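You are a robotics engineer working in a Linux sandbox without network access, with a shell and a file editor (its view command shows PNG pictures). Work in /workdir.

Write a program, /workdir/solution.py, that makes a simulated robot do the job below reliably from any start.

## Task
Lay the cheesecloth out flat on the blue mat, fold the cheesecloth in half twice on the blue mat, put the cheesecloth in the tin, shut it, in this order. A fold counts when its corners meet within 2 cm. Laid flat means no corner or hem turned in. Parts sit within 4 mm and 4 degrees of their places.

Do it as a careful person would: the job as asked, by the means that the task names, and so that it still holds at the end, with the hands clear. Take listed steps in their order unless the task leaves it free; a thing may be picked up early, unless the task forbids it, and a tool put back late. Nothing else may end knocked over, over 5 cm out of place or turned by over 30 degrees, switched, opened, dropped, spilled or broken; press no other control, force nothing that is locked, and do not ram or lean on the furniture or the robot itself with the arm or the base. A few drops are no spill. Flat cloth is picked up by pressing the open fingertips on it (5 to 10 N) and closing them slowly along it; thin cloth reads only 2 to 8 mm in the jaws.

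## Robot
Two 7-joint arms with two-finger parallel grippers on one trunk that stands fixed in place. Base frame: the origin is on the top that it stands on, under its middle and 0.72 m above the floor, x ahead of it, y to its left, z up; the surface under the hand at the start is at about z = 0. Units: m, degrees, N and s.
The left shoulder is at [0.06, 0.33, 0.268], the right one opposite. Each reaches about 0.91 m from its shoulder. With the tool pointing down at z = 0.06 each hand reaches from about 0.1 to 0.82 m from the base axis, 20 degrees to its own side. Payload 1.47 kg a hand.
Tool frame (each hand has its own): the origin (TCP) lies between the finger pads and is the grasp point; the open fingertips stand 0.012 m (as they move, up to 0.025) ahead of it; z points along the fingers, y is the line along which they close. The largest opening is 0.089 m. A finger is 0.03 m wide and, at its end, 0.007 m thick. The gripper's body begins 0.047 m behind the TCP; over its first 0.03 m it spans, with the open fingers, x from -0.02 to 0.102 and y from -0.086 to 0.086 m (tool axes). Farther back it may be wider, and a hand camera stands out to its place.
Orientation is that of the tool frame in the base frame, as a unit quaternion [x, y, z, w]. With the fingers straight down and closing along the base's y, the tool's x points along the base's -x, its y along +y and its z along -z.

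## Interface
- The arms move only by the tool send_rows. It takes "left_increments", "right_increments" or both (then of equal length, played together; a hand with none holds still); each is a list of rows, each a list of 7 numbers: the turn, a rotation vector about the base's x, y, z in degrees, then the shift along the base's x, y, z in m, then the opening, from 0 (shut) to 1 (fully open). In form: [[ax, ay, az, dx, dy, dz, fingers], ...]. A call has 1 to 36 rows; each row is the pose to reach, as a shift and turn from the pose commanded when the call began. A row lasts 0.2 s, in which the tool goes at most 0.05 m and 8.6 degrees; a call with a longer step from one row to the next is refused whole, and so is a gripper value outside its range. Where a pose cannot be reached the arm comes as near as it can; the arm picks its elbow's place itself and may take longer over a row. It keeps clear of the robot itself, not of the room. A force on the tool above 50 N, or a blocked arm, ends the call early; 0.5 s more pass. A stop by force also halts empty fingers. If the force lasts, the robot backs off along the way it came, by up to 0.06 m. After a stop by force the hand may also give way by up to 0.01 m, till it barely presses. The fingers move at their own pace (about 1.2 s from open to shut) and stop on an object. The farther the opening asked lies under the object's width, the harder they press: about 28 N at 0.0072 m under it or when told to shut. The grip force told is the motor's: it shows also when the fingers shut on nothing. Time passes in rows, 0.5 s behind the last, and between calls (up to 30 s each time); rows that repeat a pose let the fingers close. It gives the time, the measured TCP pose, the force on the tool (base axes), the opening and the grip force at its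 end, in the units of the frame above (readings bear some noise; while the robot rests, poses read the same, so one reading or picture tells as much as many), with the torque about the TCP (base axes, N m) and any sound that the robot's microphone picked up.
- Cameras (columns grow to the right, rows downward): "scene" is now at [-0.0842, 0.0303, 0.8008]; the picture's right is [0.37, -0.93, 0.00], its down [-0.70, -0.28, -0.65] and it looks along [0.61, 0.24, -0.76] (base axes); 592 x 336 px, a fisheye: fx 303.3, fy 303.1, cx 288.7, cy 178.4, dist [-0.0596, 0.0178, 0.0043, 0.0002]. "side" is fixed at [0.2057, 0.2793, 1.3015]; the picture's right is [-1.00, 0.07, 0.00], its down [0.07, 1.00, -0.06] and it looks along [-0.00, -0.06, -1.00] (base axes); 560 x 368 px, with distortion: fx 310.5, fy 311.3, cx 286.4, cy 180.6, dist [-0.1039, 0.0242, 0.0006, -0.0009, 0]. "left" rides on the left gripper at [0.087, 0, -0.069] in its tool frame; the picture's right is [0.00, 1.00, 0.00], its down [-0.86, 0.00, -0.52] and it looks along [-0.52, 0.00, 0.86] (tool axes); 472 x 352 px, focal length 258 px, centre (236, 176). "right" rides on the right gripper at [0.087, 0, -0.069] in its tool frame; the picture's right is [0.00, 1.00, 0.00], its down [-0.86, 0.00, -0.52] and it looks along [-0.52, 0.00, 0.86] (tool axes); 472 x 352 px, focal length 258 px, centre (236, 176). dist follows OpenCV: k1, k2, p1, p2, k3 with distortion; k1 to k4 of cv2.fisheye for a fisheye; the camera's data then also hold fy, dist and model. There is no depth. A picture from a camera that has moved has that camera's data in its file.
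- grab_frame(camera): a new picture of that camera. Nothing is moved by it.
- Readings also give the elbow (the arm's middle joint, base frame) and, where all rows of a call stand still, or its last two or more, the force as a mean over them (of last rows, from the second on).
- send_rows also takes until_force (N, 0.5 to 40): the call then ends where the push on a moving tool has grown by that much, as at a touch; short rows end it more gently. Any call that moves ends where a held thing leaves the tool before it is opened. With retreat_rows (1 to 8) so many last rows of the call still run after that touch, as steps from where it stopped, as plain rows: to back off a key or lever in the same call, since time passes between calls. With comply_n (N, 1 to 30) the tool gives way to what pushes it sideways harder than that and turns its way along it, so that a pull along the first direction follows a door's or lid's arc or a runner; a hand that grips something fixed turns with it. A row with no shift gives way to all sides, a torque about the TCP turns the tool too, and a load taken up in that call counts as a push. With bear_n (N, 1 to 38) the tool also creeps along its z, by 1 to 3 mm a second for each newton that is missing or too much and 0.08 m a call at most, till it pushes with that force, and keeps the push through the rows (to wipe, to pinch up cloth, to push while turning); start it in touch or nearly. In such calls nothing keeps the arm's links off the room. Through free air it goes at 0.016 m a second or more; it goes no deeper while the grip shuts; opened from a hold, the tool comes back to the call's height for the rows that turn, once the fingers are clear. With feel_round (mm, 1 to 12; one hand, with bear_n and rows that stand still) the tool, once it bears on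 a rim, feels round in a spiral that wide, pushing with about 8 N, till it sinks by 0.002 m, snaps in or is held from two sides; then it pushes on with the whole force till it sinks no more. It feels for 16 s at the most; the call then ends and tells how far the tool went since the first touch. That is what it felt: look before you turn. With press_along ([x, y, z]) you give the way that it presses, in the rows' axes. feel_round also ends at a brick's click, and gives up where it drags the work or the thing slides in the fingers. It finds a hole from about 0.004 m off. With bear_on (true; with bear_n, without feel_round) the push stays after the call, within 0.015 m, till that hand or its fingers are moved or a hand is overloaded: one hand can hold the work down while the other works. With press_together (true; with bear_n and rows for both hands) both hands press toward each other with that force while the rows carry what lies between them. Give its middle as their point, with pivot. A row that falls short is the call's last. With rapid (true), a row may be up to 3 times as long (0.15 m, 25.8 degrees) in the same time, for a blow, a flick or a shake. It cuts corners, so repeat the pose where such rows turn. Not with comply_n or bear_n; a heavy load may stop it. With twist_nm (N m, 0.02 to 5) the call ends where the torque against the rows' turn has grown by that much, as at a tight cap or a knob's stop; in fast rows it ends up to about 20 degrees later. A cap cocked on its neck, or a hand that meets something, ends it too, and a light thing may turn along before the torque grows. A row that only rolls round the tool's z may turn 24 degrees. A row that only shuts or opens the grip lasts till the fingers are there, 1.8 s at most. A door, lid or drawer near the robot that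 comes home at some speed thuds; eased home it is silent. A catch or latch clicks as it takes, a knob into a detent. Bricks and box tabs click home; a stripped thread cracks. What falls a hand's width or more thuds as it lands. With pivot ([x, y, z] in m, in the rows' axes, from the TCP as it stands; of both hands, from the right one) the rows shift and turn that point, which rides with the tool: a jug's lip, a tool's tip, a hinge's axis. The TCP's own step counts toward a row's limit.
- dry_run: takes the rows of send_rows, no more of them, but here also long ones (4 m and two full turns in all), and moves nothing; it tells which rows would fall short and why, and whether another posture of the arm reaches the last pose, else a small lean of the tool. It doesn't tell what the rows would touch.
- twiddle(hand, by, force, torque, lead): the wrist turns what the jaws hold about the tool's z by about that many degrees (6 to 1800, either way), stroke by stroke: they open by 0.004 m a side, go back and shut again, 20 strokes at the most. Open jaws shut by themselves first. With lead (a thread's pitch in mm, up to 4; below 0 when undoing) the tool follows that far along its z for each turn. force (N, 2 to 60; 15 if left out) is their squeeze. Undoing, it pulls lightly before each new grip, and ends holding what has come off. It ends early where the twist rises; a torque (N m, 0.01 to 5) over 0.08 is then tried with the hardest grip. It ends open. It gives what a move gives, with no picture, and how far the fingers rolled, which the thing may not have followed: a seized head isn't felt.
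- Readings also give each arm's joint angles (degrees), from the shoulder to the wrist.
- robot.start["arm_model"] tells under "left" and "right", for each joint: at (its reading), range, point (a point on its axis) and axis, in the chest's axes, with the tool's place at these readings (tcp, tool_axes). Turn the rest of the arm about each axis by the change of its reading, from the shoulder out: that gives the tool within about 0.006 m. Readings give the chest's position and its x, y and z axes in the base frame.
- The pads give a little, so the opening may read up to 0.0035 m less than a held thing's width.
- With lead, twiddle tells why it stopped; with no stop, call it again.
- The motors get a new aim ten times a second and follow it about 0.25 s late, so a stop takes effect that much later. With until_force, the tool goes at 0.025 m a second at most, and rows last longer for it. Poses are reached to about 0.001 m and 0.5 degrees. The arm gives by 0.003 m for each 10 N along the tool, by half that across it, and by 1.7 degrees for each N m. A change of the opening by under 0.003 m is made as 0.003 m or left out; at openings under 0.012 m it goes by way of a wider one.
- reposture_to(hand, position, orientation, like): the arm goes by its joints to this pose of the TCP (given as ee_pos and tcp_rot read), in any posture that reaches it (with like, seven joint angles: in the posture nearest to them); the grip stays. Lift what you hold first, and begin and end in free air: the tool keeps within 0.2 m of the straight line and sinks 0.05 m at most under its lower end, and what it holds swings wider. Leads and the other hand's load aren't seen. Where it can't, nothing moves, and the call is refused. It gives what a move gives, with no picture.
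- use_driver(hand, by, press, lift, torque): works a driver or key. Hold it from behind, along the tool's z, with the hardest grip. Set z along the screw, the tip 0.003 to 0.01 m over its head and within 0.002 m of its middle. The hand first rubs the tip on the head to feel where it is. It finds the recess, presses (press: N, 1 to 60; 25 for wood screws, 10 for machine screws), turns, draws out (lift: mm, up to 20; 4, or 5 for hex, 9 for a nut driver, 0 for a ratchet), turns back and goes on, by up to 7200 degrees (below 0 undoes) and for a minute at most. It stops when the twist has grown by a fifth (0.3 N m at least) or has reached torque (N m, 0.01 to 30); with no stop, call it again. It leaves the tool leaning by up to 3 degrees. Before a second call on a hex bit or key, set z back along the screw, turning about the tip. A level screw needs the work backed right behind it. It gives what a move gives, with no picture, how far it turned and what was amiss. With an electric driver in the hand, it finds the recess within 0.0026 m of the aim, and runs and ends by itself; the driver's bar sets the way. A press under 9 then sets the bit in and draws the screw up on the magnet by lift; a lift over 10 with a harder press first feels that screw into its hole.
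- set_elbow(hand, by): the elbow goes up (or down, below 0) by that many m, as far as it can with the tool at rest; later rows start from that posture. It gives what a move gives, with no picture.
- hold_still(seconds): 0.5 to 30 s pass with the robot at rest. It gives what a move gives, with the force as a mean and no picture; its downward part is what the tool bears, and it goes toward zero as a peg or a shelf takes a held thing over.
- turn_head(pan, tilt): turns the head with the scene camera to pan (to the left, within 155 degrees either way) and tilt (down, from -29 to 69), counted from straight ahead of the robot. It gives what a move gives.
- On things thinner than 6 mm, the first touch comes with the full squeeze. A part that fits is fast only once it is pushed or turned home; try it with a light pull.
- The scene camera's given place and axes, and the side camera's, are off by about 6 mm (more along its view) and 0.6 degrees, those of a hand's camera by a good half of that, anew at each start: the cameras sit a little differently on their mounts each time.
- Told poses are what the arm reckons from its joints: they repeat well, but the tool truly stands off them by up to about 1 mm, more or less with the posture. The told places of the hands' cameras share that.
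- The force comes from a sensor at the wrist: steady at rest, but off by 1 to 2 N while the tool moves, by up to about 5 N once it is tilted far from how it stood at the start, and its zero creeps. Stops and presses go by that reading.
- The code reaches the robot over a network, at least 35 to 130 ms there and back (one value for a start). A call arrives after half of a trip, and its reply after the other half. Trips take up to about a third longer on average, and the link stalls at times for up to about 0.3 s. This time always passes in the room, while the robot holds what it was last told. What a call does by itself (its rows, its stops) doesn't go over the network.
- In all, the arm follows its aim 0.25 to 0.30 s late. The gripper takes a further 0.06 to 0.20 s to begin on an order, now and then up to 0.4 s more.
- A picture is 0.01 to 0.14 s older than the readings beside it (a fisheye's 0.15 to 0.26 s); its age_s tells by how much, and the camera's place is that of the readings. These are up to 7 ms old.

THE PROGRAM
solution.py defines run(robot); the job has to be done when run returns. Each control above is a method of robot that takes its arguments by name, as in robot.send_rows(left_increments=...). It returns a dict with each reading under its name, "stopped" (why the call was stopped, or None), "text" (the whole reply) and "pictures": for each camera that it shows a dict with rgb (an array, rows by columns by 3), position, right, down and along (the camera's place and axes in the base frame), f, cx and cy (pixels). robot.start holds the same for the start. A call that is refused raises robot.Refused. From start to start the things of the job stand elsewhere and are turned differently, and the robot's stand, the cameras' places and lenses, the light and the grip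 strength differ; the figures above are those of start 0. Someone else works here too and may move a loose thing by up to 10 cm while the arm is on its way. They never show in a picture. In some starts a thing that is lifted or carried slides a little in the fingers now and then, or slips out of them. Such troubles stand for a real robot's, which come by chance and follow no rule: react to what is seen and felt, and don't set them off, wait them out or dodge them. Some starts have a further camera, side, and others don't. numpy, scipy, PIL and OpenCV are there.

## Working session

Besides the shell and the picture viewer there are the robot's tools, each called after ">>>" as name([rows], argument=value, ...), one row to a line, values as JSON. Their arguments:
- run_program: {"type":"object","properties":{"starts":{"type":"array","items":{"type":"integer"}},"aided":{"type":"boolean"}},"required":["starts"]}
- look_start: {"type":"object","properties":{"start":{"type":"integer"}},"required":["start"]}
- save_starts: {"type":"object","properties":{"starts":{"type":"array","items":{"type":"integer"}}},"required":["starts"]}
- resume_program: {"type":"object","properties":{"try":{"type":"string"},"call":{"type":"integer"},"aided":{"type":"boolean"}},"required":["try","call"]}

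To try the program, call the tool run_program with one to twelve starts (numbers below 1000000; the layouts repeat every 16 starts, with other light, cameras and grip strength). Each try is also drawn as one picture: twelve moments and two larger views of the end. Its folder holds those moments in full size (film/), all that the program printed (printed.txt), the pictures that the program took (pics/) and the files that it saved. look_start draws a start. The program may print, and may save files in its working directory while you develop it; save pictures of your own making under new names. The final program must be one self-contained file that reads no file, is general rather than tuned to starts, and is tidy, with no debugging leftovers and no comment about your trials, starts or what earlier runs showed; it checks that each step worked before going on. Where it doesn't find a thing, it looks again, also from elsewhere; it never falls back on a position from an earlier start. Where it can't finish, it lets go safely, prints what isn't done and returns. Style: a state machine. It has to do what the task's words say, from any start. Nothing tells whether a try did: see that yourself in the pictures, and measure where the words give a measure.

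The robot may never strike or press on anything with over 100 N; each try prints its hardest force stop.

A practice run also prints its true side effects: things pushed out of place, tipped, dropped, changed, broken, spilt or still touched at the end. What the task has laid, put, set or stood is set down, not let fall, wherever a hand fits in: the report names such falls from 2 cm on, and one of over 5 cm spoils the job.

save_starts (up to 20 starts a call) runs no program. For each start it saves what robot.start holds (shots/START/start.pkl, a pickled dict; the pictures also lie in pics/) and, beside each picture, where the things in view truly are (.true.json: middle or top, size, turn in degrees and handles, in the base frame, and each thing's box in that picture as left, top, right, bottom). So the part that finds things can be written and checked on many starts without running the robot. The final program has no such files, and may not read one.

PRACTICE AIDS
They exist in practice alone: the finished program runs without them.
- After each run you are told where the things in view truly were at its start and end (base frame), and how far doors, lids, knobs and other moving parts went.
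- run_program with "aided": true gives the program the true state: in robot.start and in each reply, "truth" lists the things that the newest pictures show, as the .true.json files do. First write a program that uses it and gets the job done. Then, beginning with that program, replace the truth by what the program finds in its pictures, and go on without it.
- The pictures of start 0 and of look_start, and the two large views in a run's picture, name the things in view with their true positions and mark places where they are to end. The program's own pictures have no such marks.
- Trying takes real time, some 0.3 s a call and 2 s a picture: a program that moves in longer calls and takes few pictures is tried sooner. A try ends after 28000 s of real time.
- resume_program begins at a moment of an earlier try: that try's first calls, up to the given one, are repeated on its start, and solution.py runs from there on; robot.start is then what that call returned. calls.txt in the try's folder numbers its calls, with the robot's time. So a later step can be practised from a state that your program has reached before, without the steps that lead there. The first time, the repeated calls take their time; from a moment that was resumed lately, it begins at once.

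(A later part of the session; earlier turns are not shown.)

>>> run_program(starts=[178,181,159,188,193,192,195,196,198,201,205,206], aided=true)

```text
start 178: the program ran to its end; ended at 582 s after 259 calls; force stops 0; side effects: none; picture: runs/042_start178/film.png
truly, at the start (base frame, m): cheesecloth middle [0.231, -0.187, 0.016], its own corners [[0.134, -0.193, 0.004], [0.153, -0.105, 0.001], [0.207, -0.071, 0.001], [0.358, -0.258, 0.002]], 36% lying open; blue mat top [0.275, 0.25, 0.003], turned 90.0 degrees; tin top [0.352, 0.59, 0.004], turned 90.0 degrees; tin lid middle [0.025, 0.634, 0.02], turned 78.0 degrees; tin middle [0.352, 0.59, 0.025], turned 90.0 degrees
truly, at the end (base frame, m): cheesecloth middle [0.289, 0.235, 0.007], its own corners [[0.414, 0.396, 0.007], [0.431, 0.108, 0.004], [0.17, 0.086, 0.004], [0.142, 0.332, 0.004]], 87% lying open; blue mat top [0.275, 0.25, 0.003], turned 90.0 degrees; tin top [0.352, 0.59, 0.004], turned 90.0 degrees; tin lid middle [0.025, 0.634, 0.02], turned 78.0 degrees; tin middle [0.352, 0.59, 0.025], turned 90.0 degrees
assess: the cloth does not lie as it should
lay: the right hand holds no cloth
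free_hands: stopped in row 4 (right hand): the held thing left the tool; the commanded pose is now the measured one
assess: the cloth does not lie as it should
['assess'] 2132

start 181: the program ran to its end; ended at 473 s after 216 calls; force stops 0; side effects: none; picture: runs/042_start181/film.png
truly, at the start (base frame, m): cheesecloth middle [0.374, -0.121, 0.015], its own corners [[0.289, -0.142, 0.009], [0.271, -0.061, 0.001], [0.341, -0.014, 0.001], [0.516, -0.133, 0.012]], 34% lying open; blue mat top [0.325, 0.25, 0.003], turned 90.0 degrees; tin top [0.402, 0.59, 0.004], turned 90.0 degrees; tin lid middle [0.088, 0.622, 0.02], turned 164.0 degrees
truly, at the end (base frame, m): cheesecloth middle [0.339, 0.135, 0.009], its own corners [[0.409, 0.06, 0.006], [0.42, 0.084, 0.004], [0.417, 0.082, 0.006], [0.403, 0.089, 0.008]], 27% lying open; blue mat top [0.325, 0.25, 0.003], turned 90.0 degrees; tin top [0.402, 0.59, 0.004], turned 90.0 degrees; tin lid middle [0.088, 0.622, 0.02], turned 164.0 degrees
assess: the cloth does not lie as it should
assess: the cloth does not lie as it should
['assess'] 1744

start 159: the program ran to its end; ended at 368 s after 160 calls; force stops 0; side effects: none; picture: runs/042_start159/film.png
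truly, at the start (base frame, m): cheesecloth middle [0.226, -0.141, 0.019], its own corners [[0.14, -0.136, 0.003], [0.178, -0.038, 0.001], [0.241, -0.032, 0.001], [0.311, -0.211, 0.001]], 27% lying open; blue mat top [0.275, 0.25, 0.003], turned 90.0 degrees; tin top [0.352, 0.59, 0.004], turned 90.0 degrees; tin lid middle [0.039, 0.626, 0.02], turned -162.0 degrees; tin middle [0.352, 0.59, 0.025], turned 90.0 degrees
truly, at the end (base frame, m): cheesecloth middle [0.326, 0.156, 0.012], its own corners [[0.371, 0.058, 0.008], [0.408, 0.09, 0.017], [0.408, 0.102, 0.007], [0.359, 0.17, 0.006]], 29% lying open; blue mat top [0.275, 0.25, 0.003], turned 90.0 degrees; tin top [0.352, 0.59, 0.004], turned 90.0 degrees; tin lid middle [0.039, 0.626, 0.02], turned -162.0 degrees
assess: the cloth does not lie as it should
['assess'] 1297

start 188: the program ran to its end; ended at 226 s after 126 calls; force stops 0; side effects: none; picture: runs/042_start188/film.png
truly, at the start (base frame, m): cheesecloth middle [0.169, -0.117, 0.016], its own corners [[0.076, -0.124, 0.002], [0.077, -0.037, 0.001], [0.181, 0.001, 0.001], [0.295, -0.201, 0.002]], 35% lying open; blue mat top [0.225, 0.25, 0.003], turned 90.0 degrees; tin top [0.302, 0.59, 0.004], turned 90.0 degrees; tin lid middle [0.034, 0.649, 0.02], turned 82.0 degrees; tin middle [0.302, 0.59, 0.025], turned 90.0 degrees
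truly, at the end (base frame, m): cheesecloth middle [0.272, 0.295, 0.005], its own corners [[0.12, 0.422, 0.008], [0.412, 0.447, 0.004], [0.42, 0.152, 0.004], [0.126, 0.146, 0.004]], 97% lying open; blue mat top [0.225, 0.25, 0.003], turned 90.0 degrees; tin top [0.302, 0.59, 0.004], turned 90.0 degrees; tin lid middle [0.034, 0.649, 0.02], turned 82.0 degrees; tin middle [0.302, 0.59, 0.025], turned 90.0 degrees
mend: the left hand fell short of [0.14 0.35 0.08]
assess: the right hand fell short of [0.17 0.29 0.35]
assess: the right hand fell short of [0.17 0.29 0.35]
assess: the right hand fell short of [0.17 0.29 0.35]
assess: the right hand fell short of [0.17 0.29 0.35]
assess: the right hand fell short of [0.17 0.29 0.35]
assess: the right hand fell short of [0.17 0.29 0.35]
assess: the right hand fell short of [0.17 0.29 0.35]
assess: the right hand fell short of [0.17 0.29 0.35]
assess: the right hand fell short of [0.17 0.29 0.35]
assess: the right hand fell short of [0.17 0.29 0.35]
assess: the right hand fell short of [0.17 0.29 0.35]
assess: the right hand fell short of [0.17 0.29 0.35]
assess: the right hand fell short of [0.17 0.29 0.35]
Not done: fold it once, fold it again, put it in the tin, shut the tin
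['give_up'] 817

start 193: the program ran to its end; ended at 175 s after 100 calls; force stops 0; side effects: strain cloth is still touched; picture: runs/042_start193/film.png
truly, at the start (base frame, m): cheesecloth middle [0.208, -0.137, 0.018], its own corners [[0.127, -0.19, 0.001], [0.116, -0.099, 0.001], [0.158, -0.024, 0.002], [0.363, -0.167, 0.001]], 37% lying open; blue mat top [0.225, 0.25, 0.003], turned 90.0 degrees; tin top [0.302, 0.59, 0.004], turned 90.0 degrees; tin lid middle [0.008, 0.719, 0.02], turned -37.0 degrees; tin middle [0.302, 0.59, 0.025], turned 90.0 degrees
truly, at the end (base frame, m): cheesecloth middle [0.269, 0.306, 0.005], its own corners [[0.116, 0.443, 0.011], [0.404, 0.457, 0.001], [0.418, 0.164, 0.01], [0.126, 0.156, 0.004]], 97% lying open; blue mat top [0.225, 0.25, 0.003], turned 90.0 degrees; tin top [0.302, 0.59, 0.004], turned 90.0 degrees; tin lid middle [0.008, 0.719, 0.02], turned -37.0 degrees; tin middle [0.302, 0.59, 0.025], turned 90.0 degrees
assess: the right camera cannot be brought over [0.27 0.31]
assess: the right camera cannot be brought over [0.27 0.31]
assess: the right camera cannot be brought over [0.27 0.31]
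assess: the right camera cannot be brought over [0.27 0.31]
assess: the right camera cannot be brought over [0.27 0.31]
assess: the right camera cannot be brought over [0.27 0.31]
assess: the right camera cannot be brought over [0.27 0.31]
assess: the right camera cannot be brought over [0.27 0.31]
assess: the right camera cannot be brought over [0.27 0.31]
assess: the right camera cannot be brought over [0.27 0.31]
assess: the right camera cannot be brought over [0.27 0.31]
assess: the right camera cannot be brought over [0.27 0.31]
assess: the right camera cannot be brought over [0.27 0.31]
assess: the right camera cannot be brought over [0.27 0.31]
Not done: fold it once, fold it again, put it in the tin, shut the tin
['give_up'] 652

start 192: the program ran to its end; ended at 528 s after 237 calls; force stops 0; side effects: none; picture: runs/042_start192/film.png
truly, at the start (base frame, m): cheesecloth middle [0.357, -0.159, 0.017], its own corners [[0.275, -0.187, 0.003], [0.284, -0.099, 0.001], [0.316, -0.063, 0.001], [0.497, -0.163, 0.002]], 32% lying open; blue mat top [0.325, 0.2, 0.003], turned 90.0 degrees; tin top [0.402, 0.54, 0.004], turned 90.0 degrees; tin lid middle [0.073, 0.624, 0.02], turned 43.0 degrees
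truly, at the end (base frame, m): cheesecloth middle [0.326, 0.123, 0.011], its own corners [[0.424, 0.053, 0.004], [0.404, 0.072, 0.006], [0.34, 0.147, 0.025], [0.292, 0.029, 0.004]], 34% lying open; blue mat top [0.325, 0.2, 0.003], turned 90.0 degrees; tin top [0.402, 0.54, 0.004], turned 90.0 degrees; tin lid middle [0.073, 0.624, 0.02], turned 43.0 degrees
assess: the cloth does not lie as it should
assess: the cloth does not lie as it should
['assess'] 1925

start 195: the program ran to its end; ended at 409 s after 182 calls; force stops 0; side effects: none; picture: runs/042_start195/film.png
truly, at the start (base frame, m): cheesecloth middle [0.307, -0.122, 0.019], its own corners [[0.234, -0.184, 0.001], [0.236, -0.085, 0.001], [0.239, -0.028, 0.008], [0.46, -0.141, 0.002]], 37% lying open; blue mat top [0.275, 0.25, 0.003], turned 90.0 degrees; tin top [0.352, 0.59, 0.004], turned 90.0 degrees; tin lid middle [0.002, 0.628, 0.02], turned 73.0 degrees; tin middle [0.352, 0.59, 0.025], turned 90.0 degrees
truly, at the end (base frame, m): cheesecloth middle [0.344, 0.596, 0.008], its own corners [[0.414, 0.535, 0.016], [0.408, 0.53, 0.009], [0.403, 0.523, 0.01], [0.398, 0.548, 0.005]], 27% lying open; blue mat top [0.275, 0.25, 0.003], turned 90.0 degrees; tin top [0.352, 0.59, 0.004], turned 90.0 degrees; tin lid middle [0.002, 0.628, 0.02], turned 73.0 degrees; tin middle [0.352, 0.59, 0.025], turned 90.0 degrees
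assess: the cloth does not lie as it should
['check_stowed'] 1584

start 196: the program ran to its end; ended at 451 s after 203 calls; force stops 0; side effects: none; picture: runs/042_start196/film.png
truly, at the start (base frame, m): cheesecloth middle [0.307, -0.13, 0.018], its own corners [[0.217, -0.14, 0.001], [0.213, -0.053, 0.001], [0.297, -0.019, 0.001], [0.443, -0.204, 0.001]], 36% lying open; blue mat top [0.325, 0.25, 0.003], turned 90.0 degrees; tin top [0.402, 0.59, 0.004], turned 90.0 degrees; tin lid middle [-0.012, 0.582, 0.02], turned 94.0 degrees; tin middle [0.402, 0.59, 0.025], turned 90.0 degrees
truly, at the end (base frame, m): cheesecloth middle [0.317, 0.156, 0.012], its own corners [[0.414, 0.094, 0.006], [0.401, 0.103, 0.018], [0.315, 0.172, 0.017], [0.317, 0.058, 0.014]], 29% lying open; blue mat top [0.325, 0.25, 0.003], turned 90.0 degrees; tin top [0.402, 0.59, 0.004], turned 90.0 degrees; tin lid middle [-0.012, 0.582, 0.02], turned 94.0 degrees
assess: the cloth does not lie as it should
assess: the cloth does not lie as it should
['assess'] 1600

start 198: the program ran to its end; ended at 262 s after 128 calls; force stops 0; side effects: none; picture: runs/042_start198/film.png
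truly, at the start (base frame, m): cheesecloth middle [0.391, -0.155, 0.019], its own corners [[0.297, -0.158, 0.002], [0.332, -0.068, 0.001], [0.385, -0.034, 0.001], [0.516, -0.242, 0.001]], 36% lying open; blue mat top [0.325, 0.2, 0.003], turned 90.0 degrees; tin top [0.402, 0.54, 0.004], turned 90.0 degrees; tin lid middle [0.097, 0.535, 0.02], turned 104.0 degrees
truly, at the end (base frame, m): cheesecloth middle [0.391, 0.552, 0.009], its own corners [[0.445, 0.479, 0.02], [0.451, 0.493, 0.015], [0.454, 0.481, 0.022], [0.435, 0.488, 0.012]], 26% lying open; blue mat top [0.325, 0.2, 0.003], turned 90.0 degrees; tin top [0.402, 0.54, 0.004], turned 90.0 degrees; tin lid middle [0.097, 0.535, 0.02], turned 104.0 degrees; tin middle [0.402, 0.54, 0.025], turned 90.0 degrees
['check_stowed'] 881

start 201: the program ran to its end; ended at 579 s after 256 calls; force stops 0; side effects: none; picture: runs/042_start201/film.png
truly, at the start (base frame, m): cheesecloth middle [0.343, -0.253, 0.016], its own corners [[0.255, -0.277, 0.005], [0.249, -0.187, 0.001], [0.302, -0.149, 0.001], [0.474, -0.271, 0.004]], 32% lying open; blue mat top [0.325, 0.2, 0.003], turned 90.0 degrees; tin top [0.402, 0.54, 0.004], turned 90.0 degrees; tin lid middle [0.083, 0.559, 0.02], turned -63.0 degrees
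truly, at the end (base frame, m): cheesecloth middle [0.354, 0.102, 0.01], its own corners [[0.428, 0.028, 0.004], [0.428, 0.045, 0.015], [0.418, 0.067, 0.007], [0.404, 0.027, 0.018]], 27% lying open; blue mat top [0.325, 0.2, 0.003], turned 90.0 degrees; tin top [0.402, 0.54, 0.004], turned 90.0 degrees; tin lid middle [0.083, 0.559, 0.02], turned -63.0 degrees
assess: the cloth does not lie as it should
take_trailing_corner: the cloth has not opened out
assess: the cloth does not lie as it should
['assess'] 2111

start 205: the program ran to its end; ended at 487 s after 214 calls; force stops 0; side effects: none; picture: runs/042_start205/film.png
truly, at the start (base frame, m): cheesecloth middle [0.237, -0.185, 0.018], its own corners [[0.155, -0.244, 0.003], [0.156, -0.139, 0.001], [0.166, -0.095, 0.001], [0.389, -0.193, 0.002]], 36% lying open; blue mat top [0.275, 0.15, 0.003], turned 90.0 degrees; tin top [0.352, 0.49, 0.004], turned 90.0 degrees; tin lid middle [0.044, 0.563, 0.02], turned 48.0 degrees
truly, at the end (base frame, m): cheesecloth middle [0.259, 0.165, 0.006], its own corners [[0.377, 0.334, 0.012], [0.418, 0.047, 0.004], [0.127, 0.004, 0.006], [0.107, 0.28, 0.007]], 94% lying open; blue mat top [0.275, 0.15, 0.003], turned 90.0 degrees; tin top [0.352, 0.49, 0.004], turned 90.0 degrees; tin lid middle [0.044, 0.563, 0.02], turned 48.0 degrees; tin middle [0.352, 0.49, 0.025], turned 90.0 degrees
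assess: the cloth does not lie as it should
mend: the left arm cannot go straight to [0.17 0.23 0.08]
['mend'] 1767

start 206: the program ran to its end; ended at 568 s after 264 calls; force stops 0; side effects: none; picture: runs/042_start206/film.png
truly, at the start (base frame, m): cheesecloth middle [0.354, -0.195, 0.018], its own corners [[0.251, -0.19, 0.001], [0.313, -0.118, 0.001], [0.398, -0.07, 0.008], [0.459, -0.304, 0.002]], 37% lying open; blue mat top [0.325, 0.15, 0.003], turned 90.0 degrees; tin top [0.402, 0.49, 0.004], turned 90.0 degrees; tin lid middle [0.092, 0.561, 0.02], turned -90.0 degrees
truly, at the end (base frame, m): cheesecloth middle [0.401, 0.5, 0.009], its own corners [[0.45, 0.419, 0.012], [0.464, 0.437, 0.01], [0.465, 0.435, 0.012], [0.449, 0.435, 0.017]], 26% lying open; blue mat top [0.325, 0.15, 0.003], turned 90.0 degrees; tin top [0.402, 0.49, 0.004], turned 90.0 degrees; tin lid middle [0.092, 0.561, 0.02], turned -90.0 degrees; tin middle [0.402, 0.49, 0.025], turned 90.0 degrees
check_stowed: the packet does not lie folded in the tin
['check_stowed'] 1888
```

```bash
cd /workdir; ls; ls src dev; wc -l src/*.py; ls runs | tail -15
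```

```text
build.sh
dev
pics
runs
shots
solution.py
src
src_011
src_018
src_020
src_029
src_034
src_036
src_040
start0
dev:
base.py
brief.sh
draw.py
e1.py
e2.py
e3.py
e4.py
e5.py
e6.py
e7.py
kin.py
lib.py
load.py
mock.py
mockx.py
mont.py
ov.py
res.sh
seq.py
t1.py
t10.py
t11.py
t12.py
t13.py
t14.py
t15.py
t16.py
t17.py
t18.py
t19.py
t2.py
t20.py
t21.py
t22.py
t23.py
t24.py
t25.py
t3.py
t4.py
t5.py
t6.py
t7.py
t8.py
t9.py
vis.py

src:
a_geo.py
b_body.py
c_see.py
d_job.py
x1.py
x10.py
x11.py
x12.py
x13.py
x14.py
x15.py
x16.py
x17.py
x18.py
x2.py
x3.py
x4.py
x5.py
x6.py
x7.py
x8.py
x9.py
z_dev.py
z_exp.py
z_resume.py
   155 src/a_geo.py
   212 src/b_body.py
   462 src/c_see.py
   706 src/d_job.py
    67 src/x1.py
    47 src/x10.py
    81 src/x11.py
    31 src/x12.py
    20 src/x13.py
    19 src/x14.py
    56 src/x15.py
    68 src/x16.py
    15 src/x17.py
    18 src/x18.py
   110 src/x2.py
    95 src/x3.py
     6 src/x4.py
    47 src/x5.py
    30 src/x6.py
     6 src/x7.py
    41 src/x8.py
    42 src/x9.py
    71 src/z_dev.py
     9 src/z_exp.py
    18 src/z_resume.py
  2432 total
039_start183
040_start183
041_start183
042_start159
042_start178
042_start181
042_start188
042_start192
042_start193
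042_start195
042_start196
042_start198
042_start201
042_start205
042_start206
```

```bash
cd /workdir; cat src/d_job.py
```

```text
# ---------------------------------------------------------------- handling cloth

PINCH = 0.45            # the opening from which flat cloth is pinched up
PINCH_AT = 0.032        # the middle of a pinch at a corner, along the hem that the jaws close along ...
PINCH_IN = 0.012        # ... and in from that hem
DIAGONAL_SPAN = 0.338   # the least distance of hands that hold opposite corners taut
HEM_SPAN = 0.207        # that of hands at the two ends of a hem
STRIP_TAKE = 0.04       # how much of the strip's end the jaws take in ...
RIGHT_IN = 0.012
PACKET_TAKE = 0.048     # how much of the packet's corner they take in
OVERHANG = 0.007
PRESHIFT = 0.0
PITCH = -12
SIDES = {'left': 1, 'right': -1}


@dataclass
class Spot:
    """Where to pinch: the place, the way in which the jaws close, the yaw that suits best,
    the heading in which the cloth leaves the hand, and whether that is surely at a corner."""
    place: np.ndarray
    way: np.ndarray
    suits: float
    leaves: float
    cornered: bool = False

    @classmethod
    def at_corner(cls, corner, hem, along=PINCH_AT):
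        """A pinch that closes along the corner's first (0) or second (1) hem."""
        way = corner.hems[hem]
        return cls(corner.tip + way * along + corner.hems[1 - hem] * PINCH_IN, way,
                   heading(way) + (90 if hem else -90), heading(-corner.out), corner.score > 0.5)


class Fingers:
    """Takes hold of cloth, carries it and lets it go."""

    def __init__(self, body, scene):
        self.body, self.scene = body, scene
        self.twist = {}         # for a hand that holds cloth: its yaw less the heading in which the cloth leaves it ...
        self.cornered = {}      # ... and whether it surely holds a corner

    def holds(self, hand):
        return self.body.grip[hand] == 0 and self.body.gap(hand) > 0.0012

    def check_hold(self, hands):
        for hand in hands:
            if not self.holds(hand):
                raise Setback(f'the {hand} hand holds no cloth')

    @staticmethod
    def jaw_yaw(hand, place, way, suits):
        yaws = [wrist_yaw(hand, place, heading(way) + turn) for turn in (90, -90)]
        return min((y for y in yaws if abs(y - azimuth(hand, place) + 180) < 165), key=lambda y: abs(wrap(y - suits)))

    @staticmethod
    def on_edge(pose):
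        """Where the tool leans across its jaws, it is the lower edges of the fingertips that are to stand on their place."""
        across = pose.lean @ unit(pose.yaw)
        return pose.moved(0.014 * np.sign(round(across)) * np.r_[unit(pose.yaw), math.sin(math.radians(across))])

    def pinch_pose(self, hand, spot):
        yaw = self.jaw_yaw(hand, spot.place, spot.way, spot.suits)
        return self.on_edge(self.body.eased(hand, [*spot.place, MAT_TOP + 0.004], yaw, unit(yaw), spare=0.4))

    def rub(self, ways, start, end, force, tilt=lambda opening: 0):
        """Bears on the cloth with the fingertips and changes their opening slowly. For each hand, ways points to the finger
        that stays in place, if one does; tilt gives, for an opening, how many degrees the tool is to lean that way."""
        openings = np.linspace(start, end, max(4, round(abs(end - start) * 18)) + 1)
        openings = [start, start, *(o for o in openings if not 0 < o < 0.14), end]
        rows = {}
        for hand, way in ways.items():
            here = self.body.pose(hand)
            rows[hand] = [Pose.tips_at(here.tips + np.r_[way * (start - o) * JAW / 2, 0], here.yaw, here.lean + way * (tilt(o) - tilt(start)))
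                          for o in openings]
        self.body.play(rows, dict.fromkeys(ways, np.array(openings)), bear_n=force)

    def pinch(self, spots):
        """Pinches up one layer at each hand's spot; tells whether all hands hold."""
        body = self.body
        poses = {hand: self.pinch_pose(hand, spot) for hand, spot in spots.items()}
        for hand, spot in spots.items():
            self.twist[hand], self.cornered[hand] = poses[hand].yaw - spot.leaves, spot.cornered
        body.hover(poses, PINCH)
        body.move(poses, speed=0.12)
        self.rub(dict.fromkeys(poses, np.zeros(2)), PINCH, 0.0, 7)
        body.move({hand: pose.moved(0.025 * UP) for hand, pose in poses.items()})
        return all(map(self.holds, poses))

    def scoop(self, spots, layers, take, leans=None):
        """Takes all layers by their edge: one fingertip pins them, the other slides along the mat and pushes the edge up to it.
        The spots lie on that edge; the left hand's camera checks them once more. Gives the hands' poses."""
        body, scene, wide = self.body, self.scene, (take + 0.006) / JAW

        def tilt(opening):
            """What keeps one fingertip on the mat while the other stands on the layers."""
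            return math.degrees(math.atan2(0.0011 * layers, max(opening * JAW, 0.008) + 0.005))

        def astride(hand, edge):
            spot = spots[hand]
            yaw, lean = self.jaw_yaw(hand, edge, spot.way, spot.suits), tilt(wide) * spot.way + (leans or {}).get(hand, 0)
            return self.on_edge(Pose.tips_at([*(edge + spot.way * (take - wide * JAW / 2)), MAT_TOP + 0.007], yaw, lean))

        body.hover({hand: astride(hand, spot.place) for hand, spot in spots.items()}, wide)
        cloth, first = scene.cloth('left', scene.camera('left')), spots['left']
        shift = cloth and cloth.rim(first.place, -first.way) - first.place
        if cloth is None or length(shift) > 0.012:
            raise Setback('the cloth is not where it was')
        poses = {hand: astride(hand, spot.place + shift) for hand, spot in spots.items()}
        body.move({hand: [pose.moved(0.03 * UP), pose] for hand, pose in poses.items()}, speed=0.1)
        if layers == 2 and PRESHIFT:
            self.shove({'left': PRESHIFT * first.way})
        self.rub({hand: spot.way for hand, spot in spots.items()}, wide, 0.0, 14, tilt)
        if body.gap('left') > 0.0075:       # the edge has rolled up; room to spring back sets it free
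            self.rub({'left': first.way}, 0.0, 0.22, 14, tilt)
            self.rub({'left': first.way}, 0.22, 0.0, 14, tilt)
        return {hand: body.pose(hand) for hand in spots}

    def check_layers(self, scooped, way):
        """Lifts a scooped edge a little. Where a layer stays behind on the mat, it lays the others back on that."""
        def lifted(inward, up):
            return {hand: pose.moved(np.r_[inward * way, up]) for hand, pose in scooped.items()}

        self.body.move({hand: [lifted(0.005, 0.02)[hand], lifted(0.04, 0.055)[hand]] for hand in scooped}, speed=0.1)
        if all(map(self.holds, scooped)) and not self.scene.cloth_beyond(self.scene.camera('left'), scooped['left'].tips[:2], -way):
            return
        self.body.move({hand: [lifted(0.0, 0.02)[hand], lifted(0.0, 0.006)[hand]] for hand in scooped}, speed=0.06)
        self.release(scooped, 0.45, -way)
        raise Setback('a layer was missed')

    def shove(self, shifts, force=5):
        """Bears on the cloth and slides its top layer a little."""
        rows = {hand: [self.body.pose(hand).moved(np.r_[share * shift, 0]) for share in (0, 0, 0, 0, 0.25, 0.5, 0.75, 1, 1)]
                for hand, shift in shifts.items()}
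        self.body.play(rows, bear_n=force)

    def knead(self, hand, pin, out, layers, openings):
        """Pins the cloth with one fingertip; the other rubs out from there, back, and out again, to these openings."""
        body, yaw = self.body, self.jaw_yaw(hand, pin, out, self.body.pose(hand).yaw)
        pose = self.on_edge(body.eased(hand, [*pin, MAT_TOP + 0.003 + 0.0015 * layers], yaw, unit(yaw), spare=0.3))
        body.hover({hand: pose}, 0.0, 0.04)
        body.set_grips({hand: 0.0})
        body.move({hand: pose}, speed=0.08)
        for start, end in zip([0.0, *openings], openings):
            self.rub({hand: -out}, start, end, 7)
        body.withdraw([hand])

    def yaw_for(self, hand, leaves, *places):
        """The yaw at which the cloth leaves a hand with that heading, as far as the wrist allows at all the places."""
        bearings = [azimuth(hand, place) for place in places]
        low, high = max(bearings) - 335, min(bearings) - 25
        return float(np.clip((low + high) / 2 + wrap(leaves + self.twist[hand] - (low + high) / 2), low, high))

    def abreast(self, x, y, z, span, yaws, way=None):
        """Poses for both hands, side by side."""
        return {h: self.body.eased(h, [x, y + sign * span / 2, z], yaws[h], way) for h, sign in SIDES.items()}

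    def carry(self, *stages, **options):
        self.body.move({hand: [stage[hand] for stage in stages] for hand in stages[0]}, may_lean=True, **options)
        self.check_hold(stages[0])

    def stretch(self, most):
        """Draws the hands apart till the cloth between them is taut; gives their distance."""
        body = self.body
        here = {hand: body.pose(hand) for hand in HANDS}
        way = direction(here['left'].tips - here['right'].tips)
        body.move({h: here[h].moved(sign * way * most / 2) for h, sign in SIDES.items()}, speed=0.025, may_lean=True, until_force=2.5)
        self.check_hold(HANDS)
        return length(body.pose('left').tips - body.pose('right').tips)

    def release(self, hands, opening=0.55, toward=(0, 0)):
        """Opens the jaws clear of the table. With toward, only the finger on that side moves."""
        body, rows = self.body, {}
        shares = np.array([0.25, 0.5, 0.75, 1, 1, 1])
        for hand in hands:
            here = body.pose(hand)
            shift = np.r_[toward, abs(here.rot.apply([0, 1, 0])[2])] * opening * JAW / 2
            rows[hand] = [here.moved(shift * share) for share in shares]
        body.play(rows, dict.fromkeys(hands, shares * opening))

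    def let_go(self, hands):
        self.release(hands)
        self.body.withdraw(hands)


# ---------------------------------------------------------------- the job

HEAP, LAID, FOLDED_ONCE, FOLDED_TWICE, STOWED, SHUT = range(6)
STEPS = ('lay the cloth out flat', 'fold it once', 'fold it again', 'put it in the tin', 'shut the tin')


class Job:
    """The state machine: each state does one step and returns the next state."""
    MOST_SETBACKS = 14

    def __init__(self, robot):
        self.body = Body(robot)
        self.scene = Scene(self.body)
        self.fingers = Fingers(self.body, self.scene)
        self.stage = HEAP                   # how far the job has come, unless the next look shows otherwise
        self.surveyed = False
        self.cloth_at = self.cloth = self.tin = self.lid = self.lid_place = None
        self.lid_hold = None                # while the lid is held: the fingertips' height over it and the tool's lean
        self.holder = None                  # the hand from which the cloth hangs while it is drawn out
        self.loose_end = None               # where the corners of a cloth that is still folded are known to lie
        self.handovers = self.misses = self.mends = 0

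    def run(self):
        state, setbacks = self.survey, 0
        while state:
            try:
                state = state()
            except Setback as setback:
                print(f'{state.__name__}: {setback}')
                setbacks += 1
                state = self.recover if setbacks < self.MOST_SETBACKS else self.give_up

    # ---- looking

    def survey(self):
        """Finds the mat and the table's edge, and calibrates both cameras on the mat."""
        body, scene = self.body, self.scene
        body.park('left')
        first = scene.find_mat()
        body.elbow_limit = scene.mat_high[0] - 0.58
        scene.calibrate('right', first)
        scene.find_table_edge(remounted(first[0], scene.mount['right']))
        body.park('right')
        scene.calibrate('left')
        self.cloth_at = np.array([scene.edge_x - 0.2, scene.mat_low[1] - 0.17])
        self.surveyed = True
        return self.assess

    def see_cloth(self, hand, point, height, yaws=None):
        cloth = self.scene.cloth(hand, self.scene.look(hand, point, height, yaws))
        if cloth is None:
            raise Setback('the cloth is not in sight')
        return cloth

    def find_cloth(self):
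        """The whole cloth as seen from above, looking first where it was left."""
        scene = self.scene
        hand = 'right' if self.stage < FOLDED_ONCE else 'left'
        self.body.park(OTHER[hand])
        height = {HEAP: 0.36, LAID: 0.42, FOLDED_ONCE: 0.34, FOLDED_TWICE: 0.28}[self.stage]
        points = [self.cloth_at, (scene.mat_low + scene.mat_high) / 2, (scene.edge_x - 0.2, -0.15)]
        yaws = [-180, -135, -225] if self.stage == HEAP else [-180]
        for point in points:
            cloth = scene.cloth(hand, scene.look(hand, point, height, yaws))
            height += 0.03
            if cloth and not cloth.in_sight.all():
                cloth = scene.cloth(hand, scene.look(hand, cloth.middle, height, yaws))
            if cloth:
                return cloth
        return None

    def on_mat(self, cloth):
        return ((cloth.edge > self.scene.mat_low - 0.02) & (cloth.edge < self.scene.mat_high + 0.025)).all()

    def square_tips(self):
        """The cloth's near left, near right, far right and far left corners."""
        yaw = wrap(self.cloth.box().yaw, 90)
        return np.array([self.cloth.tip_toward(unit(yaw + turn)) for turn in (135, -135, -45, 45)])

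    def assess(self):
        """Checks the last step by the cloth's shape; a cloth that is not as it should be is laid out anew."""
        cloth = self.cloth = self.find_cloth()
        if cloth is None:
            return self.fetch_back
        self.cloth_at, box = cloth.middle, cloth.box()
        if self.on_mat(cloth) and cloth.area > 0.92 * box.length * box.width and cloth.crease() < 0.05:
            if box.width > CLOTH_SIDE - 0.02 and abs(wrap(box.yaw, 90)) < 20 and length(cloth.bluntest()[1]) < 0.017:
                self.stage = LAID
                return self.fold_once
            if self.stage == FOLDED_ONCE and abs(box.length - CLOTH_SIDE) < 0.018 and -0.006 < box.width - CLOTH_SIDE / 2 < 0.017:
                return self.fold_twice
            if self.stage == FOLDED_TWICE and box.length < CLOTH_SIDE / 2 + 0.02 and box.width > CLOTH_SIDE / 2 - 0.012 \
                    and cloth.crease() < 0.012:
                return self.stow
        if self.stage == LAID and self.mends < 4 and self.on_mat(cloth) and cloth.area > 0.75 * CLOTH_SIDE ** 2:
            return self.mend
        if self.stage != HEAP:
            self.stage = HEAP
            raise Setback('the cloth does not lie as it should')
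        return self.take_heap

    # ---- laying out

    @staticmethod
    def corner_spot(hand, corner):
        """The right hand takes a corner at its tip. The left one takes it some way along a hem,
        so that the cloth will fold a little off its diagonal."""
        if hand == 'right':
            return Spot.at_corner(corner, 1)
        return replace(Spot.at_corner(corner, 1, float(np.clip(corner.runs[1] - 0.03, PINCH_AT, 0.06))), suits=-160)
< truncated lines 298-437 >
...square; that rolls out a corner or a hem that is turned in."""
        cloth, box, (place, lack) = self.cloth, self.cloth.box(), self.cloth.bluntest()
        axes, self.mends = (unit(box.yaw), unit(box.yaw + 90)), self.mends + 1
        out = direction(sum(axis * np.sign(axis @ lack) for axis in axes if abs(axis @ lack) > 0.45 * length(lack)))
        if length(lack) < 0.015:
            out = axes[1] * np.sign(axes[1] @ unit(-45)) * (1 if self.mends < 4 else -1)
            place = cloth.rim(box.middle, out)
        edge = cloth.rim(place + unit(heading(out) + 90) * np.clip(0.15 * cross(out, cloth.middle - place), -0.016, 0.016), out)
        hand = 'right' if place[1] < box.middle[1] else 'left'
        self.body.park(OTHER[hand])
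        self.fingers.knead(hand, edge - 0.075 * out, out, 1, [0.75, 0.15, 0.95])
        return self.assess

    # ---- folding

    def fold_once(self):
        """Lifts the cloth by its middle line, so that both halves hang together, and lays them down one on the other."""
        fingers, scene, ahead = self.fingers, self.scene, unit(0)
        tips = self.square_tips()
        middles = {h: tips[far] + direction(tips[near] - tips[far]) * 0.146 for h, near, far in (('left', 0, 3), ('right', 1, 2))}
        across = direction(middles['left'] - middles['right'])
        along = unit(heading(across) - 90)
        self.body.park('right')
        if not fingers.pinch({h: Spot(self.cloth.rim(middles[h], sign * across) - sign * across * PINCH_IN, along, -90, heading(along))
                              for h, sign in SIDES.items()}):
            raise Setback('a hem was missed')
        self.stage, y = FOLDED_ONCE, scene.mat_low[1] + 0.175
        x, middle_x = min(scene.mat_high[0], 0.47) + 0.05, max(tips[:, 0].mean(), 0.3)
        yaws = {h: fingers.yaw_for(h, 0, (middle_x, y + 0.14 * sign), (x, y + 0.14 * sign)) for h, sign in SIDES.items()}
        fingers.carry(fingers.abreast(middle_x, y, 0.16, CLOTH_SIDE - 0.05, yaws, ahead), speed=0.12)
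        span = fingers.stretch(0.06) - 0.008
        fingers.carry(fingers.abreast(x, y, 0.155, span, yaws, ahead), wait=2)
        fingers.carry(*(fingers.abreast(x - back, y, z, span, yaws, ahead) for back, z in ((0.06, 0.105), (0.16, 0.04), (0.2, 0.015))),
                      speed=0.1)
        fingers.release(HANDS)
        fingers.shove(dict.fromkeys(HANDS, -OVERHANG * ahead))
        self.body.withdraw(HANDS)
        self.cloth_at = np.array([x - 0.145, y])
        return self.assess

    def fold_twice(self):
        """Lifts the strip by its right end, lays its free half down the other way round, and brings the held end back onto that.
        Corners that are not turned over in the jaws do not curl up. The hands lean apart, which keeps the arms clear of each other."""
        body, fingers, scene, box = self.body, self.fingers, self.scene, self.cloth.box()
        along = unit(90 + wrap(box.yaw - 90, 180))
        ahead, end = unit(heading(along) - 90), self.cloth.rim(box.middle, -along)
        far, near = (self.cloth.by_corner(end, -along, side, 0.012) for side in (ahead, -ahead))
        body.go('left', body.eased('left', [*(far + 0.2 * along), 0.1], -180))
        down = fingers.scoop({'left': Spot(far, along, -180, 90), 'right': Spot(near + RIGHT_IN * along, along, 0, 90)}, 2, STRIP_TAKE,
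                             {'right': 14 * ahead})
        fingers.check_layers(down, along)
        apart = (down['left'].tips - down['right'].tips)[:2] @ ahead - 0.004

        def at(place, z, pitch=0.0, turn=0.0):
            """Both hands, with the left one's fingertips at a place."""
            side, left = unit(turn), unit(turn + 90)
            return {'left': Pose.tips_at([*place, z], turn - 180, pitch * left - 4 * side),
                    'right': Pose.tips_at([*(place - apart * side + RIGHT_IN * left * (z < 0.05)), z + 0.004 - RIGHT_IN * (z > 0.1)], turn, 7 * left + 14 * side)}

        def over(y, z, pitch):
            return at(np.array([min(scene.mat_high[0], 0.47) - 0.05, scene.mat_low[1] + y]), z, pitch)

        self.stage, self.cloth_at = FOLDED_TWICE, np.array([min(scene.mat_high[0], 0.47) - 0.1, scene.mat_low[1] + 0.12])
        fingers.carry(over(0.1, 0.2, -8), over(0.02, 0.28, PITCH / 2), over(0.0, 0.285, PITCH), speed=0.12, wait=3)
        fingers.carry(over(0.03, 0.265, PITCH), over(0.13, 0.2, PITCH), over(0.22, 0.12, PITCH), over(0.255, 0.085, PITCH), speed=0.1)
        fingers.carry(over(0.19, 0.105, -12), over(0.13, 0.085, -4), speed=0.1)
        cloth = scene.cloth('left', scene.camera('left'))
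        if cloth is None:
            raise Setback('the cloth is not in sight')
        target = cloth.by_corner(cloth.tip_toward(unit(-45)) - [0.02, 0], unit(-90), unit(0), 0.012)
        landing = target + [0, STRIP_TAKE + 0.003]
        fingers.carry(at(landing + [0, 0.02], 0.049), at(landing, 0.012, 3), speed=0.08, wait=1)
        fingers.release(['left'], 0.45, unit(-90))
        fingers.rub({'right': unit(90)}, 0.0, 0.55, 4)
        body.withdraw(HANDS)
        fingers.knead('left', target + [0, 0.062], unit(-90), 4, [0.6])
        self.target = self.loose_end = target
        return self.assess

    # ---- the tin

    def stow(self):
        """Takes the packet by its four loose corners, so that none can shift, and lays it down along the tin's diagonal."""
        body, fingers, scene, box = self.body, self.fingers, self.scene, self.cloth.box()
        self.tin = scene.find_tin(self.tin)
        out, drop = unit(wrap(box.yaw, 90) - 45), CLOTH_SIDE / math.sqrt(2) + 0.005 - PACKET_TAKE
        down = fingers.scoop({'left': Spot(self.cloth.rim(box.corner_toward(out) + 0.005 * unit(heading(out) + 90), out), -out, -135, heading(-out))}, 4, PACKET_TAKE)
        fingers.check_layers(down, -out)
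        here, self.loose_end = down['left'], None
        fingers.carry({'left': body.eased('left', [*(here.tips[:2] - out * 0.1), drop + 0.08], here.yaw)}, speed=0.1)

        def over_tin(offset, z, lean, aside=0.0):
            diagonal, yaw = unit(self.tin.yaw - 45), here.yaw + wrap(self.tin.yaw - 45 - heading(out))
            place = self.tin.middle + diagonal * offset + unit(yaw) * aside
            return {'left': body.eased('left', [*place, z], yaw, lean=-lean * diagonal, spare=0.4)}

        for aside in (0.03, 0.0, 0.06, 0.03):
            fingers.carry(over_tin(-0.05, drop + 0.1, 0, aside), speed=0.12, wait=1)
            last, self.tin = self.tin, scene.follow_tin(scene.camera('left'), self.tin) or self.tin
            if self.tin is not last and length(self.tin.middle - last.middle) < 0.01:
                break
        else:
            raise Setback('the tin is not in sight')
        end, diagonal = 0.095 - PACKET_TAKE, unit(self.tin.yaw - 45)
        fingers.carry(over_tin(-0.095, drop + 0.08, 25), speed=0.12, wait=3)
        fingers.carry(*(over_tin(offset, z, 25) for offset, z in ((-0.095, drop + 0.025), (-0.06, drop - 0.025), (end - 0.047, 0.075),
                                                                  (end - 0.012, 0.04), (end, 0.016))), speed=0.08)
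        fingers.release(['left'], 0.27, diagonal)
        self.stage = STOWED
        body.withdraw(['left'])
        return self.check_stowed

    def check_stowed(self):
        scene = self.scene
        self.tin = scene.find_tin(self.tin)
        cloth = scene.cloth_in_tin(scene.camera('left'), self.tin)
        box = cloth and cloth.box()
        if not cloth or cloth.area < 0.9 * box.length * box.width or box.width < CLOTH_SIDE / 2 - 0.02 or cloth.crease() > 0.02:
            self.stage = HEAP
            raise Setback('the packet does not lie folded in the tin')
        self.stage = STOWED
        return self.take_lid

    def fetch_back(self):
        """Brings a cloth that lies badly in or on the tin back to the table."""
        body, fingers, scene = self.body, self.fingers, self.scene
        self.stage = HEAP
        body.park('right')
        tin = self.tin = scene.find_tin(self.tin)
        cloth = scene.cloth_in_tin(scene.camera('left'), tin)
        if cloth is None:
            raise Setback('the cloth is not in sight')
        place = tin.middle + np.clip(cloth.middle - tin.middle, -0.04, 0.04)
        if not fingers.pinch({'left': Spot(place, unit(tin.yaw + 90), -180, 0)}):
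            raise Setback('the cloth was missed')
        self.cloth_at = np.array([scene.edge_x - 0.17, scene.mat_low[1] + 0.05])
        fingers.carry(*({'left': body.eased('left', p, -180)} for p in ([*place, 0.33], [*self.cloth_at, 0.33], [*self.cloth_at, 0.03])))
        fingers.let_go(['left'])
        return self.assess

    def take_lid(self):
        """Feels down to the lid astride its handle and grips that."""
        body, scene = self.body, self.scene
        lid = self.lid = scene.find_lid(self.lid)
        yaw = -155 + wrap(lid.yaw + 155, 180)
        pose = body.eased('left', [*lid.middle, lid.top], yaw, unit(yaw), spare=0.1)
        body.hover({'left': pose}, 0.45, 0.06)
        bars = scene.bars(scene.shelf_view(scene.camera('left'), lid.top + 0.02))
        if not any(abs(cross(bar.middle - lid.middle, unit(lid.yaw))) < 0.006 and length(bar.middle - lid.middle) < 0.02 for bar in bars):
            raise Setback('the lid is not where it was')
        body.move({'left': pose.moved(0.012 * UP)}, speed=0.1)
        if not body.move({'left': pose.moved(-0.016 * UP)}, speed=0.02, until_force=4):
            raise Setback('the lid was not felt')
        body.move({'left': body.pose('left').moved(0.005 * UP)})
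        body.set_grips({'left': 0.0})
        if not 0.006 < body.gap('left') < 0.02:
            body.set_grips({'left': 0.45})
            raise Setback('the handle was missed')
        self.lid_hold = body.pose('left').tips[2] - (lid.top if self.covers(lid) else LID_TOP), pose.lean @ unit(yaw)
        if self.covers(lid):
            raise Setback('the lid has to be put on anew')
        self.lid_place = replace(lid, yaw=yaw)
        return self.shut

    def covers(self, lid):
        return self.lid_place is not None and length(lid.middle - self.tin.middle) < TIN_SIDE - 0.02

    def lid_pose(self, middle, yaw, top):
        """The pose that has the held lid level at that place."""
        above, lean = self.lid_hold
        return Pose.tips_at([*middle, top + above], yaw, unit(yaw) * lean)

    def carry_lid(self, middle, yaw, top):
        """Takes the lid over the tin's rim to a place and lowers it till it touches; tells whether it got as low as it should."""
        body, here, high = self.body, self.body.pose('left'), LID_SHUT + 0.035
        between = (here.tips[:2] + middle) / 2 + [0, 0.12 * length(here.tips[:2] - middle)]
        body.move({'left': [self.lid_pose(here.tips[:2], here.yaw, high), self.lid_pose(between, (here.yaw + yaw) / 2, high),
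                            self.lid_pose(middle, yaw, high), self.lid_pose(middle, yaw, top + 0.024)]}, speed=0.12)
        if body.gap('left') < 0.006:
            raise Setback('the lid has slipped out')
        body.move({'left': self.lid_pose(middle, yaw, top - 0.008)}, speed=0.02, until_force=6)
        return body.pose('left').tips[2] - self.lid_hold[0] < top + 0.005

    def let_lid_go(self):
        self.body.set_grips({'left': 0.45})
        self.lid_hold = None
        self.body.withdraw(['left'])

    def shut(self):
        body, tin = self.body, self.tin
        yaw = (-90 if body.pose('left').yaw > -200 else -270) + tin.yaw
        if not self.carry_lid(tin.middle, yaw, LID_SHUT):
            raise Setback('the lid does not go down over the rim')
        self.lid = replace(self.lid, middle=tin.middle)
        self.let_lid_go()
        return self.check_shut

    def check_shut(self):
        lid = self.lid = self.scene.find_lid(self.lid)
        if not self.covers(lid):
            return self.check_stowed
        if length(lid.middle - self.tin.middle) > 0.005 or abs(wrap(lid.yaw - self.tin.yaw, 90)) > 3 or lid.top > LID_SHUT + 0.007:
            return self.take_lid
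        self.stage = SHUT
        print('The cloth lies folded in the shut tin.')
        return None

    # ---- setbacks

    def free_hands(self):
        """Sets down what the hands hold and lifts them clear."""
        body, fingers = self.body, self.fingers
        holding = [hand for hand in HANDS if fingers.holds(hand)]
        for hand in HANDS:
            if hand not in holding and (body.pose(hand).tips[2] < 0.12 or body.close_together()):
                body.withdraw([hand])
        if self.lid_hold:
            if holding:
                self.carry_lid(self.lid_place.middle, self.lid_place.yaw, LID_TOP)
                self.lid = self.lid_place
            self.let_lid_go()
        elif holding:
            for hand in set(HANDS) - set(holding):
                if body.pose(hand).tips[2] > 0.05:
                    body.park(hand)
            here = {hand: body.pose(hand) for hand in holding}
            middle = np.mean([pose.tips for pose in here.values()], axis=0)
            low = middle[2] < 0.04 and middle[0] < self.scene.edge_x and middle[1] < self.scene.mat_high[1]
            place = middle[:2] if low else np.array([self.scene.edge_x - 0.16, np.clip(middle[1], -0.1, self.scene.mat_low[1] + 0.15)])
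            heights = [0.015] if low else [max(middle[2], 0.2), 0.03]
            body.move({h: [body.eased(h, [*(p.tips[:2] - middle[:2] + place), z], p.yaw, lean=p.lean * body.close_together())
                           for z in heights] for h, p in here.items()},
                      may_lean=True)
            self.cloth_at = place
            fingers.let_go(holding)

    def free_hands_plainly(self):
        """The last resort, which no limit of the arms' postures bars: over the table, down to a touch, open, and up."""
        body = self.body
        for hand in HANDS:
            if self.fingers.holds(hand):
                here = body.pose(hand)
                over = here.moved([min(0, self.scene.edge_x - 0.1 - here.tips[0]), 0, 0])
                body.play(body.route({hand: [over, over.moved((0.015 - here.tips[2]) * UP)]}, 0.1, 38), until_force=6)
                body.set_grips({hand: 0.45})
        self.lid_hold = None
        body.play(body.route({h: body.pose(h).moved(max(0, 0.15 - body.pose(h).tips[2]) * UP) for h in HANDS}, 0.15, 38))

    def clear(self):
        try:
            self.free_hands()
        except Setback as setback:
            print(f'free_hands: {setback}')
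            self.free_hands_plainly()

    def recover(self):
        self.clear()
        if not self.surveyed:
            return self.survey
        return self.assess if self.stage < STOWED else self.check_shut

    def give_up(self):
        print('Not done: ' + ', '.join(STEPS[self.stage:]))
        with suppress(Setback):
            self.clear()
        return None


def run(robot):
    Job(robot).run()
```

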